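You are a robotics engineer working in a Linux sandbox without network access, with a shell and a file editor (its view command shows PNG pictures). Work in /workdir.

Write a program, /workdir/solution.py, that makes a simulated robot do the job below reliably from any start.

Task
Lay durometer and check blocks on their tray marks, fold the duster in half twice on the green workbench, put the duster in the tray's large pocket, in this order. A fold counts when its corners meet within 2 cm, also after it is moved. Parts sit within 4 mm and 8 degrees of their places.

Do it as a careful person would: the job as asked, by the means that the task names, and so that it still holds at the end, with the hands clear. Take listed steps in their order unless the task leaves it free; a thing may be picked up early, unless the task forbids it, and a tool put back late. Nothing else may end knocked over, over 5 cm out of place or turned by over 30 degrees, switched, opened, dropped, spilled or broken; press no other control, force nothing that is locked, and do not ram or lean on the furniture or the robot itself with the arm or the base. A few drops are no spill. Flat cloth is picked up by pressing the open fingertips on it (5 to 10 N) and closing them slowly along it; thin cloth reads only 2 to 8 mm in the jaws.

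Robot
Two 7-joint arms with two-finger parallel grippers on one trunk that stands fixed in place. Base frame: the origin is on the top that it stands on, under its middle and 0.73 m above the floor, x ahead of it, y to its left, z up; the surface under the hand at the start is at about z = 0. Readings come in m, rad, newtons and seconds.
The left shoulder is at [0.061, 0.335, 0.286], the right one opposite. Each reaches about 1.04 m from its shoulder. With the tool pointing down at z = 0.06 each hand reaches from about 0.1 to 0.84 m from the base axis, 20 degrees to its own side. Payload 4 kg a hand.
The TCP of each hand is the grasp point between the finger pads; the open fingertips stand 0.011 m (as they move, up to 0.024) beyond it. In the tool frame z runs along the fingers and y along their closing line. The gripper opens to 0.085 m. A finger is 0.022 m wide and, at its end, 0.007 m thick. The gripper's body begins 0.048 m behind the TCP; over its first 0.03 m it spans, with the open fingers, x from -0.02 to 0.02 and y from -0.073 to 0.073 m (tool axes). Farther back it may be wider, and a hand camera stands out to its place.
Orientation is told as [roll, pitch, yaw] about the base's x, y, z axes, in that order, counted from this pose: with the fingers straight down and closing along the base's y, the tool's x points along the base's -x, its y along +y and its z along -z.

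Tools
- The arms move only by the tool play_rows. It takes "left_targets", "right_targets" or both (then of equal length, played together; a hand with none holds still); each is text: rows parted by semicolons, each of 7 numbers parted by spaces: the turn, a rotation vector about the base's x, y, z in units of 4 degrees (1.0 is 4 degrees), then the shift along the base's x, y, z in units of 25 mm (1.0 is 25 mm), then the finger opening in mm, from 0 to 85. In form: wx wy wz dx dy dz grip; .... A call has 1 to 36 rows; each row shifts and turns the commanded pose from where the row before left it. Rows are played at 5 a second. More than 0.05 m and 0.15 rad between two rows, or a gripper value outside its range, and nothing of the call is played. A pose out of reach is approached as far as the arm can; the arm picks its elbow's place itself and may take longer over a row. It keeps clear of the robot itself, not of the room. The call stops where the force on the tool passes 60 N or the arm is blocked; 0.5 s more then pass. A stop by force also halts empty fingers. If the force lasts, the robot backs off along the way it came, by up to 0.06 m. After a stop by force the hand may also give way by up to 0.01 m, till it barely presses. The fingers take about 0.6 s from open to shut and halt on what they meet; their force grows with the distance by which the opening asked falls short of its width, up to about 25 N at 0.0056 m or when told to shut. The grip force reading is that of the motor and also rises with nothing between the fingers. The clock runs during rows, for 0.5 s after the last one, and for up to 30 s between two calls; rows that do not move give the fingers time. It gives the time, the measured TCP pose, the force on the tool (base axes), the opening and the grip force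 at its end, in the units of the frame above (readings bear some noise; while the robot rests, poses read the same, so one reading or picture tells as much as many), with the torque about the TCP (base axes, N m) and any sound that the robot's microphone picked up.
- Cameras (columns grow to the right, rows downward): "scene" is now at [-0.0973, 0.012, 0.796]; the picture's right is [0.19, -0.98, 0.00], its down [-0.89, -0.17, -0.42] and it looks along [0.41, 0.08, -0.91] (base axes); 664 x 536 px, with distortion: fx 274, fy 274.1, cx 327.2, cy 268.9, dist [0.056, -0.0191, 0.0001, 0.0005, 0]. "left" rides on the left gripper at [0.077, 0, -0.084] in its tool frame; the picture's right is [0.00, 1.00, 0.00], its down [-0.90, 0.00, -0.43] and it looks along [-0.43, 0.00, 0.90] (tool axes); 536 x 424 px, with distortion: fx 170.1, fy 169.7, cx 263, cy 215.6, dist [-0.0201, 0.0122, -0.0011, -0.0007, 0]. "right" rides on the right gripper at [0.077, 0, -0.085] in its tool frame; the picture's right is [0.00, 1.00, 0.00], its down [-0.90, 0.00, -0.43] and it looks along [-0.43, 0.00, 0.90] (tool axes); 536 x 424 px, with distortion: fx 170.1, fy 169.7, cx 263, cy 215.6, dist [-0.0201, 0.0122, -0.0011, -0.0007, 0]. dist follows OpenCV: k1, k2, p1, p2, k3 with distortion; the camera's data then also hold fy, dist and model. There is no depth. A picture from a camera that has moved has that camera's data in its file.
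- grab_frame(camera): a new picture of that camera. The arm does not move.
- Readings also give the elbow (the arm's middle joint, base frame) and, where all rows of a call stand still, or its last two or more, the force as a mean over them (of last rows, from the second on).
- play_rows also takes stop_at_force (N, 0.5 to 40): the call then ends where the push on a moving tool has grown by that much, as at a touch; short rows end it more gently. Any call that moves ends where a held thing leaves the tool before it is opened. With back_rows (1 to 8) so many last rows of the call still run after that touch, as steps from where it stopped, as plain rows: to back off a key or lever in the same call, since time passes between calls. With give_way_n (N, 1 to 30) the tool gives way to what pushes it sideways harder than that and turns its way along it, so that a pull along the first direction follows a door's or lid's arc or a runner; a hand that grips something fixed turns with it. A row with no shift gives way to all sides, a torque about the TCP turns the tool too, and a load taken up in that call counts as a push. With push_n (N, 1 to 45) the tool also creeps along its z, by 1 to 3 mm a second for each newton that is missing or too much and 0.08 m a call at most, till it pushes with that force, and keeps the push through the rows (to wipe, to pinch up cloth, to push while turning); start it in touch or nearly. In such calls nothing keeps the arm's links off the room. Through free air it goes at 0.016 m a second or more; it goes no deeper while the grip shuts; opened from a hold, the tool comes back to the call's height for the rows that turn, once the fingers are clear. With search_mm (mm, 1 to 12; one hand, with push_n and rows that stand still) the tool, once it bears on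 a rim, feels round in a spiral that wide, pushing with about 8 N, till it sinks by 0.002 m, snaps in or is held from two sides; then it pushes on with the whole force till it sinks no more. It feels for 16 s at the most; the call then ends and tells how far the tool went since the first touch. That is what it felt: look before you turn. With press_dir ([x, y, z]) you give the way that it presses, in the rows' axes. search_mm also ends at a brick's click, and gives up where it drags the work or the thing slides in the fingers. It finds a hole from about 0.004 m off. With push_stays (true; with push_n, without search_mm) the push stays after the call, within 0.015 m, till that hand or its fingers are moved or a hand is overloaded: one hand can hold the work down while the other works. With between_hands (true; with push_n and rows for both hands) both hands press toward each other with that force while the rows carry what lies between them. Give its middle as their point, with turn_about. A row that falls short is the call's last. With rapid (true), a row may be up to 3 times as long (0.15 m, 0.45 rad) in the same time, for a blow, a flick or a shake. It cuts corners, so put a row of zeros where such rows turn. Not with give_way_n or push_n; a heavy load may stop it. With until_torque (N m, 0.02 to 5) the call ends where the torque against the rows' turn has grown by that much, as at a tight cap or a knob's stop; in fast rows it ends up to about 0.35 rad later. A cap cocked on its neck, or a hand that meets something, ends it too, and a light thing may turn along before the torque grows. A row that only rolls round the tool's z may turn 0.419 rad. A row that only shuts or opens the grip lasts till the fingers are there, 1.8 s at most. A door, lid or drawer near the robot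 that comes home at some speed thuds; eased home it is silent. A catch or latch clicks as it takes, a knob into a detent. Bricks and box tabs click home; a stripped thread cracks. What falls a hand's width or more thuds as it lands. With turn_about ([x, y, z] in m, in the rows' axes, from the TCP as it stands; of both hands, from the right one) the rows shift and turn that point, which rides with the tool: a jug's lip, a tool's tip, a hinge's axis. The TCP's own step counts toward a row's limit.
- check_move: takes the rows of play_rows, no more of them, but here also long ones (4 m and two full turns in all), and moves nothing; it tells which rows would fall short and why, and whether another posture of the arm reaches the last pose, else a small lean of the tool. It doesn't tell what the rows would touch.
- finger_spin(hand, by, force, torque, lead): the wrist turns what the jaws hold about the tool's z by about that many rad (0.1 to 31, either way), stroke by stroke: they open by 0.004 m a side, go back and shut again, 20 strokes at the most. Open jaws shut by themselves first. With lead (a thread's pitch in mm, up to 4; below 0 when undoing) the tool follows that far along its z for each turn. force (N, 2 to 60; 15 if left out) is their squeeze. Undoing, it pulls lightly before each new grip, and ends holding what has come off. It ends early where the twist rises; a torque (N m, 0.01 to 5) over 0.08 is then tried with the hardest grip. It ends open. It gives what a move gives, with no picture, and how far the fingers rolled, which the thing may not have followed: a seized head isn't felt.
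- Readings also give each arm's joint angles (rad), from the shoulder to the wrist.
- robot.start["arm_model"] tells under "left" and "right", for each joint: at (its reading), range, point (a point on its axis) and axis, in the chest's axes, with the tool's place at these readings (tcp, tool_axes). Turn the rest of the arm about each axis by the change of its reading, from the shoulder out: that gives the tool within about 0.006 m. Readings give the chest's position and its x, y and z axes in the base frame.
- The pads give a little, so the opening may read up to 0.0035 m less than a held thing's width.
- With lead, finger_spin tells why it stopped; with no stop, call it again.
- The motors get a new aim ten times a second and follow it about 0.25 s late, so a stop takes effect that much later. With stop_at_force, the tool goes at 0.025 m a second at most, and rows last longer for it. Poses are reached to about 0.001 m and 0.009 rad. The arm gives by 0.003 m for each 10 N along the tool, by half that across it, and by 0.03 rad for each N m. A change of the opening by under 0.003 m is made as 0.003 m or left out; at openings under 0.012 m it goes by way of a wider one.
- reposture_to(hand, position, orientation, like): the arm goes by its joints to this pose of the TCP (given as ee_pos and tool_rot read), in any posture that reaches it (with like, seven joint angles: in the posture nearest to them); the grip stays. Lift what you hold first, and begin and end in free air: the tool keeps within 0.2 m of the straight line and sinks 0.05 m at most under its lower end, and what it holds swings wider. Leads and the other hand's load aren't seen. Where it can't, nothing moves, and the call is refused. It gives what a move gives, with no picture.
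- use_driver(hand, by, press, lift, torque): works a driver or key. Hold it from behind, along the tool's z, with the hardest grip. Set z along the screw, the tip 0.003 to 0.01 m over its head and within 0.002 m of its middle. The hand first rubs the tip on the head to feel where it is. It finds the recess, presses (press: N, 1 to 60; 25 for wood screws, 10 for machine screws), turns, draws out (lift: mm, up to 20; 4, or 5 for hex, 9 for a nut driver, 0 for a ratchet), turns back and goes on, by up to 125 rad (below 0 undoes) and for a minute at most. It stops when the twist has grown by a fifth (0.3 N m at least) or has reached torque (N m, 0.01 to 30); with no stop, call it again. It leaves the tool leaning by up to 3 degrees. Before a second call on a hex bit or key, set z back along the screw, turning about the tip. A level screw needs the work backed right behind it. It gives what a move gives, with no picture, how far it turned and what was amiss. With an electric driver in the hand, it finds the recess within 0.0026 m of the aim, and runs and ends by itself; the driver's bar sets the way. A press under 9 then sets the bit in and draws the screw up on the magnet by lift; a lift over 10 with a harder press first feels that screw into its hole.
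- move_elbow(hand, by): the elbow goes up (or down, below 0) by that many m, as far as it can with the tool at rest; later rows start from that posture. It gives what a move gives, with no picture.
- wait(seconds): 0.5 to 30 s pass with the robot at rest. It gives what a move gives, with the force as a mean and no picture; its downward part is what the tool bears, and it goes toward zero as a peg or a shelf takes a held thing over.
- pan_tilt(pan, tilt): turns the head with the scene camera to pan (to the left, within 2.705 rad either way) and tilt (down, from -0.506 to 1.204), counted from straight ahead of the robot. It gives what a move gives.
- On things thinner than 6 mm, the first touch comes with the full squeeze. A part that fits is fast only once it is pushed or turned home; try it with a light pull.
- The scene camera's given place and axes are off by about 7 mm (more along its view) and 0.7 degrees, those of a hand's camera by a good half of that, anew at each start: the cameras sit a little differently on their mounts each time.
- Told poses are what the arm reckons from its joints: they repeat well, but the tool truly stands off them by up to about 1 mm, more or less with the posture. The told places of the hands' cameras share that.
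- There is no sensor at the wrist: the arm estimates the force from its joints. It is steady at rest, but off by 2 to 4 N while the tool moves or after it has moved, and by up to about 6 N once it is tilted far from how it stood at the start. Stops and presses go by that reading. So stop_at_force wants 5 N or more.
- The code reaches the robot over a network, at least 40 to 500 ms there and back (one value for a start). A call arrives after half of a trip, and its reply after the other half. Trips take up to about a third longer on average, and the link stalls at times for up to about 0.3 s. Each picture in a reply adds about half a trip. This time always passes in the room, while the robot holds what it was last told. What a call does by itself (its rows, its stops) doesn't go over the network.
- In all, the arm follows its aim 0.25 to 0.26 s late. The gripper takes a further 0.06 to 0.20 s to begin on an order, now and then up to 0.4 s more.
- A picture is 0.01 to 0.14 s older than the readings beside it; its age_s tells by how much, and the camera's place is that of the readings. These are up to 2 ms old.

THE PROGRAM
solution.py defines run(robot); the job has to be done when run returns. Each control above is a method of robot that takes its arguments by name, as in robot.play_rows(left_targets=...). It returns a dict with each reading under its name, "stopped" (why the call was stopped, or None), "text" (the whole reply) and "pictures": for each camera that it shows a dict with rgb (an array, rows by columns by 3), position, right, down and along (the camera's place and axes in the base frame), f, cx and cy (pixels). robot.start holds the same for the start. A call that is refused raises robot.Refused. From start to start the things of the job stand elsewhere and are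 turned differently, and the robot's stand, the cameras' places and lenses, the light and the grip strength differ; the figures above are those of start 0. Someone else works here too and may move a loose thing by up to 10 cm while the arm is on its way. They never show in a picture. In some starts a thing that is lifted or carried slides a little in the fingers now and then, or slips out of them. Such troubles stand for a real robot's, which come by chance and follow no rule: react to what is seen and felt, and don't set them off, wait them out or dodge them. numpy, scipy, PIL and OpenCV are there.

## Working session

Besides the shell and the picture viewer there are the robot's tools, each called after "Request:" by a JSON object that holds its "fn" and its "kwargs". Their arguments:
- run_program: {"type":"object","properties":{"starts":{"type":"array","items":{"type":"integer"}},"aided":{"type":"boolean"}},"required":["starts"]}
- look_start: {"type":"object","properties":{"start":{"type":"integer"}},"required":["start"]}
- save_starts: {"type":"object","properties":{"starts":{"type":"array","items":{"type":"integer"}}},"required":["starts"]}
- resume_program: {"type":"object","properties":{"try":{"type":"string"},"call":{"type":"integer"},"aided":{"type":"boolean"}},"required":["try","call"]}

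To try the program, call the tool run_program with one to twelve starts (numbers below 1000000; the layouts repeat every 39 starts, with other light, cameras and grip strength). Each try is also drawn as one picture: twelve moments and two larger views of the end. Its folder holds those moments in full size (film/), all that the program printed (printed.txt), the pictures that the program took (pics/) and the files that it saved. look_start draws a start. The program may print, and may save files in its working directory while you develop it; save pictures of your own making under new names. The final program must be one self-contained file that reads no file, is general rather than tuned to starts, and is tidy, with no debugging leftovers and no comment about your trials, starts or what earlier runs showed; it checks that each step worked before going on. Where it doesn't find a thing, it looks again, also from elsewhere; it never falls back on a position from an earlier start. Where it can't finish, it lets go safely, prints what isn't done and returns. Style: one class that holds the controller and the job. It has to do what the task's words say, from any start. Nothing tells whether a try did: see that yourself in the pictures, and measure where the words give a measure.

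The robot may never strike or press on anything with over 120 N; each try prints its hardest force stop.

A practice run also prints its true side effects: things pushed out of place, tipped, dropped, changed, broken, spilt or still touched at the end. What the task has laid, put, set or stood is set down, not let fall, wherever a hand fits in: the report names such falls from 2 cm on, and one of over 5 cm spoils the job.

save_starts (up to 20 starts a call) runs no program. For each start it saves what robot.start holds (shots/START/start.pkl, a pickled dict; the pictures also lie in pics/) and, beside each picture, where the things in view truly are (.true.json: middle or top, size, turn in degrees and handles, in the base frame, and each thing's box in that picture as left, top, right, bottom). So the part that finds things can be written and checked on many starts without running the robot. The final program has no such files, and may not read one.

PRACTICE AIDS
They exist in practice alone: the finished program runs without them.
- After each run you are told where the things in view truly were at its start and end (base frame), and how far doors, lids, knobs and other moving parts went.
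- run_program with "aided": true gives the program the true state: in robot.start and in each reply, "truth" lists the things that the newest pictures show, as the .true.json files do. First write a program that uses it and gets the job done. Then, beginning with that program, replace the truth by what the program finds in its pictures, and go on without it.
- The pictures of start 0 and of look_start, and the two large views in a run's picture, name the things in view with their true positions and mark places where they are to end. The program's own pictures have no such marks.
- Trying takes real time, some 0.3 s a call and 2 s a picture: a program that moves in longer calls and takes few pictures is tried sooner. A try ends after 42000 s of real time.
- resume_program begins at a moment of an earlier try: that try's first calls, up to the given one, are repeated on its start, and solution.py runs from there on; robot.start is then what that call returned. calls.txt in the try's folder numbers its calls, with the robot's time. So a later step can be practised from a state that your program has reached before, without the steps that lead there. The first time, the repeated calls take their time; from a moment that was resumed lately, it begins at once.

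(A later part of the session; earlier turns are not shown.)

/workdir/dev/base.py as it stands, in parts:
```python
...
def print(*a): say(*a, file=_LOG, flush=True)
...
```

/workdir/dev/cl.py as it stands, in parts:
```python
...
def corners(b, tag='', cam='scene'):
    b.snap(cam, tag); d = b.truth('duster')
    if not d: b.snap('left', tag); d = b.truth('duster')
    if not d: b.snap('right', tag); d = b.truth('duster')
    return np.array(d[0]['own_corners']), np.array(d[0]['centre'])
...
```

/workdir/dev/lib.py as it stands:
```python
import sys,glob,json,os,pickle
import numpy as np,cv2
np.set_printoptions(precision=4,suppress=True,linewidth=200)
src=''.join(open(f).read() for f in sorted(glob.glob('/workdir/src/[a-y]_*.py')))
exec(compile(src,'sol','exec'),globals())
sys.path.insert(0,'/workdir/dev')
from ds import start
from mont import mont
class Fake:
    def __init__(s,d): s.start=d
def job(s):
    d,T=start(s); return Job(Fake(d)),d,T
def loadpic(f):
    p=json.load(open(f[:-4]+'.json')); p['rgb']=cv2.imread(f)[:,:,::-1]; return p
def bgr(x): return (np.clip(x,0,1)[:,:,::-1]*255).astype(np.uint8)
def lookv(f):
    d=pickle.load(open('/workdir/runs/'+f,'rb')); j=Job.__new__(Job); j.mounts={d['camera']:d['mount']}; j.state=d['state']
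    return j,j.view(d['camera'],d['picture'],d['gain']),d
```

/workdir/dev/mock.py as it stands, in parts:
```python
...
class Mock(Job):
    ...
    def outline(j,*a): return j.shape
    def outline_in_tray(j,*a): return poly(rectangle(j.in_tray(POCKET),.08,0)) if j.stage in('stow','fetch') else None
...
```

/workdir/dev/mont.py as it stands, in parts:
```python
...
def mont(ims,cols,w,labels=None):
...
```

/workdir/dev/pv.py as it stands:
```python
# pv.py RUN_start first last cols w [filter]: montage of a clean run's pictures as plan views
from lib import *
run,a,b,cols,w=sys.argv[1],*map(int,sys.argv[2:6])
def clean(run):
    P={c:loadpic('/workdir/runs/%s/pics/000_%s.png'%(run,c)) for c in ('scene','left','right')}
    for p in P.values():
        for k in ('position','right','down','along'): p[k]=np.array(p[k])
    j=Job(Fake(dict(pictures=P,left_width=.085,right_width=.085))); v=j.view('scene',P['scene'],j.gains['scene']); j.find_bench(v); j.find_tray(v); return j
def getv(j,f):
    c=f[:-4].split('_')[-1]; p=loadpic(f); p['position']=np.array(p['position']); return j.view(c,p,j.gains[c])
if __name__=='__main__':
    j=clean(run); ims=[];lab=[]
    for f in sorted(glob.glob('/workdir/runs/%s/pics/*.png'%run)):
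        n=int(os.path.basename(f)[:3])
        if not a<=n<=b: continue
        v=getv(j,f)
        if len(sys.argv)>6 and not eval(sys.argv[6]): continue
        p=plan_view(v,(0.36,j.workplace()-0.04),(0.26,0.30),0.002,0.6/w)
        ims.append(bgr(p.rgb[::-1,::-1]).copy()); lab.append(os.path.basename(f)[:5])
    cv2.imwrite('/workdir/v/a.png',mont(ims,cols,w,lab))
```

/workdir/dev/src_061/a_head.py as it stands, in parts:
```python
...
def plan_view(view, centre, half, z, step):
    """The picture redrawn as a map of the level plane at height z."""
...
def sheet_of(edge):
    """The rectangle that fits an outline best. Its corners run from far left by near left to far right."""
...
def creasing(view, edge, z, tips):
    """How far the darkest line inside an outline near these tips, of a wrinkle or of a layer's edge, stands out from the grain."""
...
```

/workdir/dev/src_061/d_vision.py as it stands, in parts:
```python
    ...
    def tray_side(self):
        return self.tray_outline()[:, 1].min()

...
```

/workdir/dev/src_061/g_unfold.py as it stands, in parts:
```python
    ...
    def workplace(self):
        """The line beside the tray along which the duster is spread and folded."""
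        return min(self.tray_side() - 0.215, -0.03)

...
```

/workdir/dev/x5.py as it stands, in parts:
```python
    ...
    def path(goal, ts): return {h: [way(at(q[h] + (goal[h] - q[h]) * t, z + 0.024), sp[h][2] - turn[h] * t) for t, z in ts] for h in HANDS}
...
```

View /workdir/v/a.png

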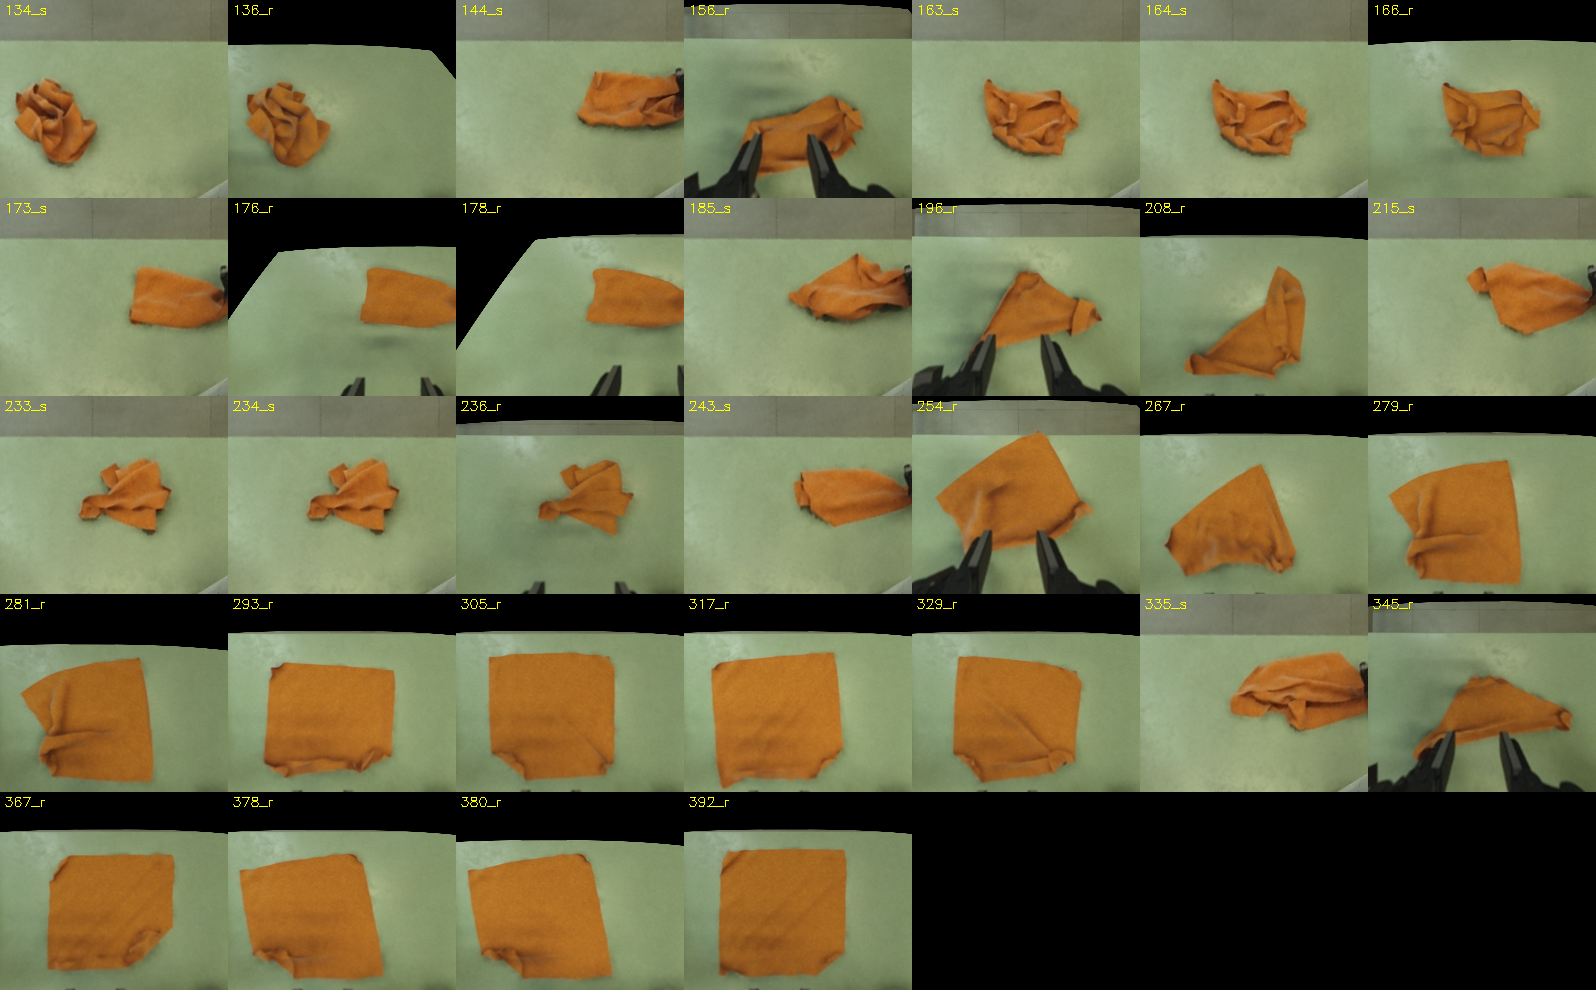

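```bash
cd /workdir/dev; ls ../runs/061_start1020/pics/*.png | sed 's/.*\///; s/.png//' | tr '\n' ' ' | cut -c400-; python3 pv.py 061_start1020 130 999 8 200 "v.place[2]>0.215"
```

```text
8_left 170_scene 171_scene 174_right 181_scene 183_left 192_right 194_right 203_right 214_right 219_left 220_right 227_left 228_right 233_right 238_left 239_right 243_left 244_right 250_left 252_right 256_scene 257_scene 259_right 265_scene 268_right 274_scene 277_right 279_right 285_scene 287_left 296_right 298_right 306_right 315_right 322_scene 324_left 332_right 335_right 343_right 345_left 346_right 358_scene 359_scene 361_right 367_scene 369_left 377_right 379_right 388_right 390_right 395_left 398_scene 399_scene 401_right 406_right 408_right 410_left 411_right 420_right 426_scene 428_left 436_right 438_right 447_right 449_left 450_right 458_right 460_left 461_right 470_right 472_left 473_right 483_right 485_left 486_right 494_right 496_left 497_right 506_right 512_scene 514_left 522_right 524_right 531_right 540_right 542_left 543_right 552_right 554_left 555_right 564_right 566_left 567_right 576_right 
```

View /workdir/v/a.png

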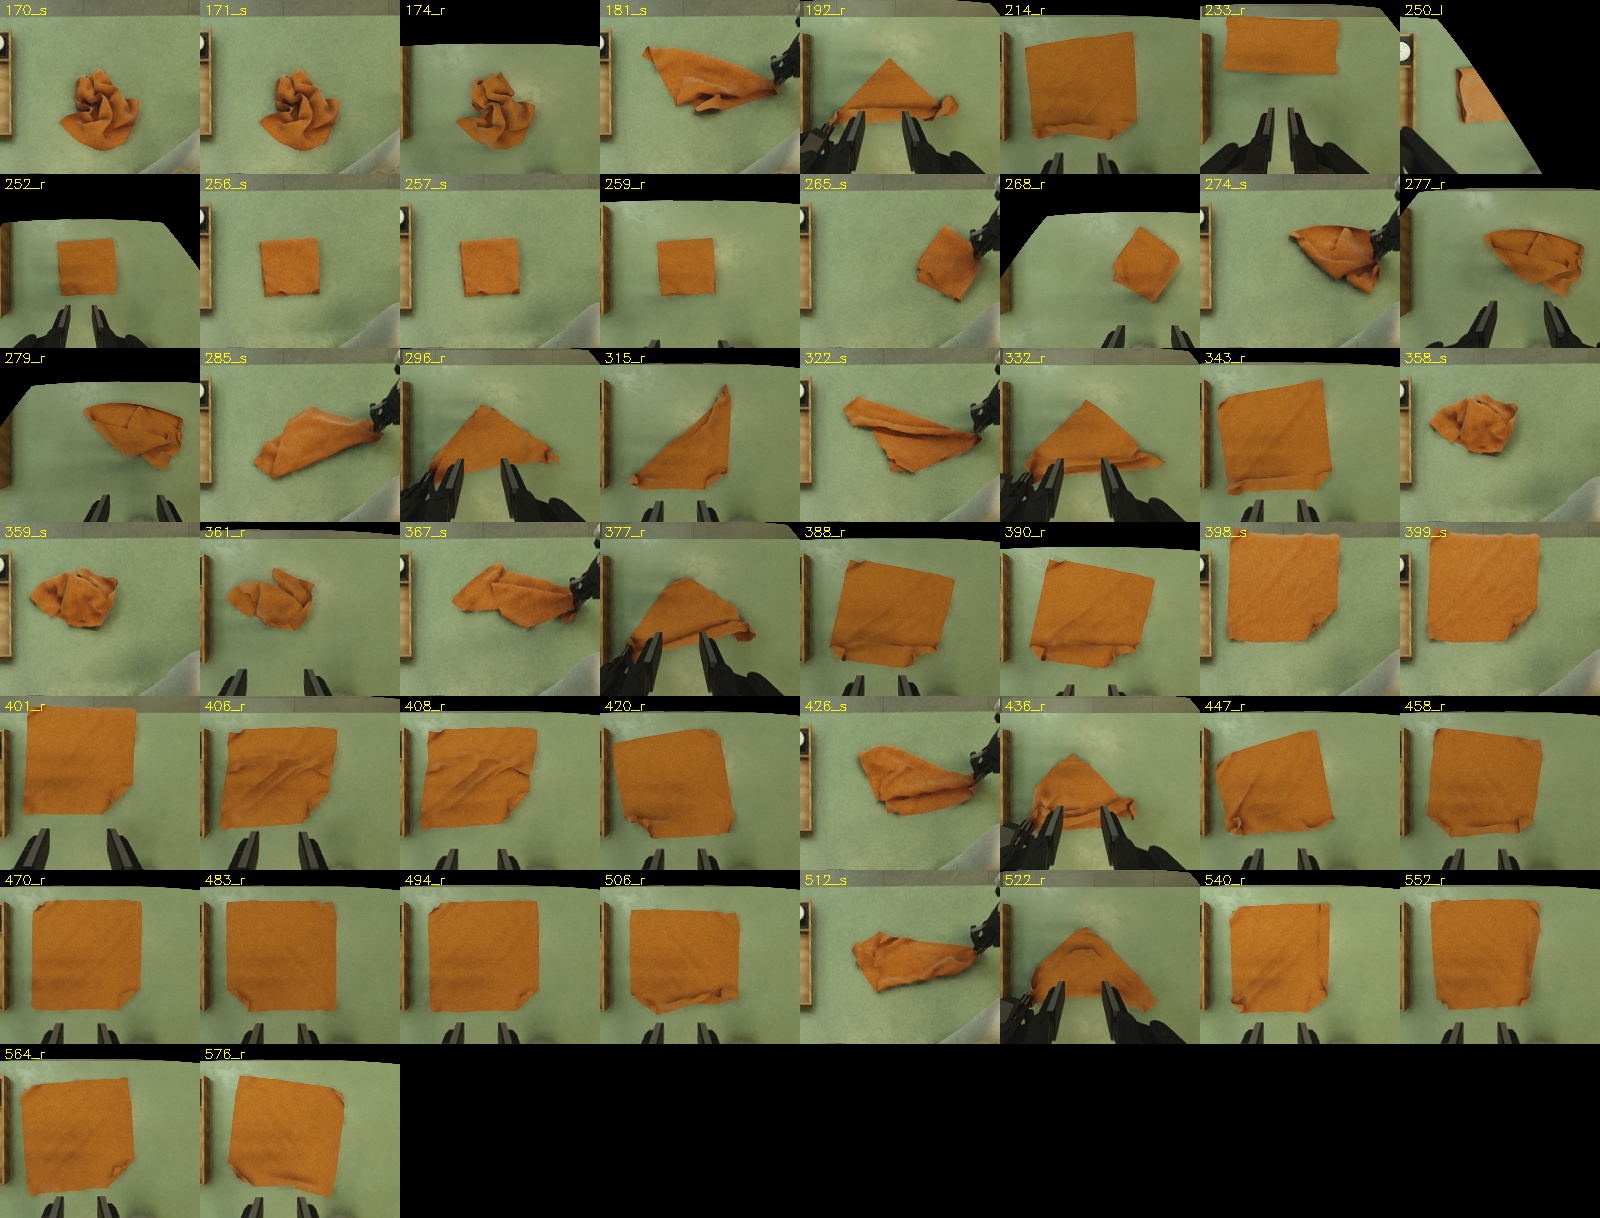

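```bash
cd /workdir/dev; cat > t81.py <<'E'
import sys; sys.argv=['',"x",0,0,0,0] if len(sys.argv)<2 else sys.argv
A=sys.argv[1:]; sys.argv=['','x','0','0','0','0']
from pv import *
ims=[];lab=[]
for run in A:
    j=clean(run)
    for f in sorted(glob.glob('/workdir/runs/%s/pics/*.png'%run)):
        v=getv(j,f)
        try:
            if f.endswith('right.png') and (abs(v.place[2]-.284)<.004 or abs(v.place[2]-.234)<.004) and int(os.path.basename(f)[:3])>100 and abs(v.place[1]-j.workplace())<.02:
                e=j.outline(v,np.array([v.place[0],j.workplace()]),.32,.0015); z=.001; loose=[0,3] if v.place[2]>.26 else [1]
            elif f.endswith('left.png') and abs(v.place[2]-.284)<.01 and v.place[1]>j.tray_side():
                e=j.outline_in_tray(v); z=.015; loose=[0]
                if e is None: continue
            else: continue
        except Setback: continue
        s=sheet_of(e); print(run,os.path.basename(f),(2000*s.half).round(),[round(1000*c.blunt) for c in s.corners],'%.1f'%creasing(v,e,z,[s.corners[k].tip for k in loose]))
        for k in loose:
            p=plan_view(v,s.corners[k].tip+.05*s.corners[k].inward,.066,z,.0005); ims.append(bgr(p.rgb[::-1,::-1]).copy()); lab.append(run[9:]+' '+os.path.basename(f)[:5])
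cv2.imwrite('/workdir/v/a.png',mont(ims,6,264,lab))
E
python3 t81.py 061_start1020 061_start1023 061_start1027 061_start1029 061_start1032
```

```text
061_start1020 233_right.png [163. 337.] [4, 1, 3, 2] 2.7
061_start1020 252_right.png [164. 170.] [2, 3, 3, 3] 4.1
061_start1023 330_right.png [170. 339.] [5, 4, 3, 11] 7.5
061_start1023 445_right.png [174. 338.] [11, 4, 4, 18] 7.3
061_start1023 563_right.png [169. 337.] [3, 3, 2, 12] 7.3
061_start1023 643_right.png [161. 337.] [2, 3, 2, 6] 1.6
061_start1023 661_right.png [167. 173.] [1, 5, 1, 2] 2.5
061_start1023 676_left.png [162. 158.] [5, 5, 6, 5] 2.2
061_start1027 301_right.png [166. 337.] [5, 2, 3, 4] 2.3
061_start1027 320_right.png [166. 171.] [3, 4, 0, 2] 2.5
061_start1027 335_left.png [172. 166.] [7, 5, 7, 4] 4.1
061_start1029 238_right.png [155. 329.] [2, 3, 0, 2] 1.5
061_start1029 257_right.png [162. 168.] [1, 7, 2, 2] 2.1
061_start1029 274_left.png [166. 161.] [5, 5, 4, 4] 1.7
061_start1032 249_left.png [163. 162.] [5, 4, 4, 5] 1.5
```

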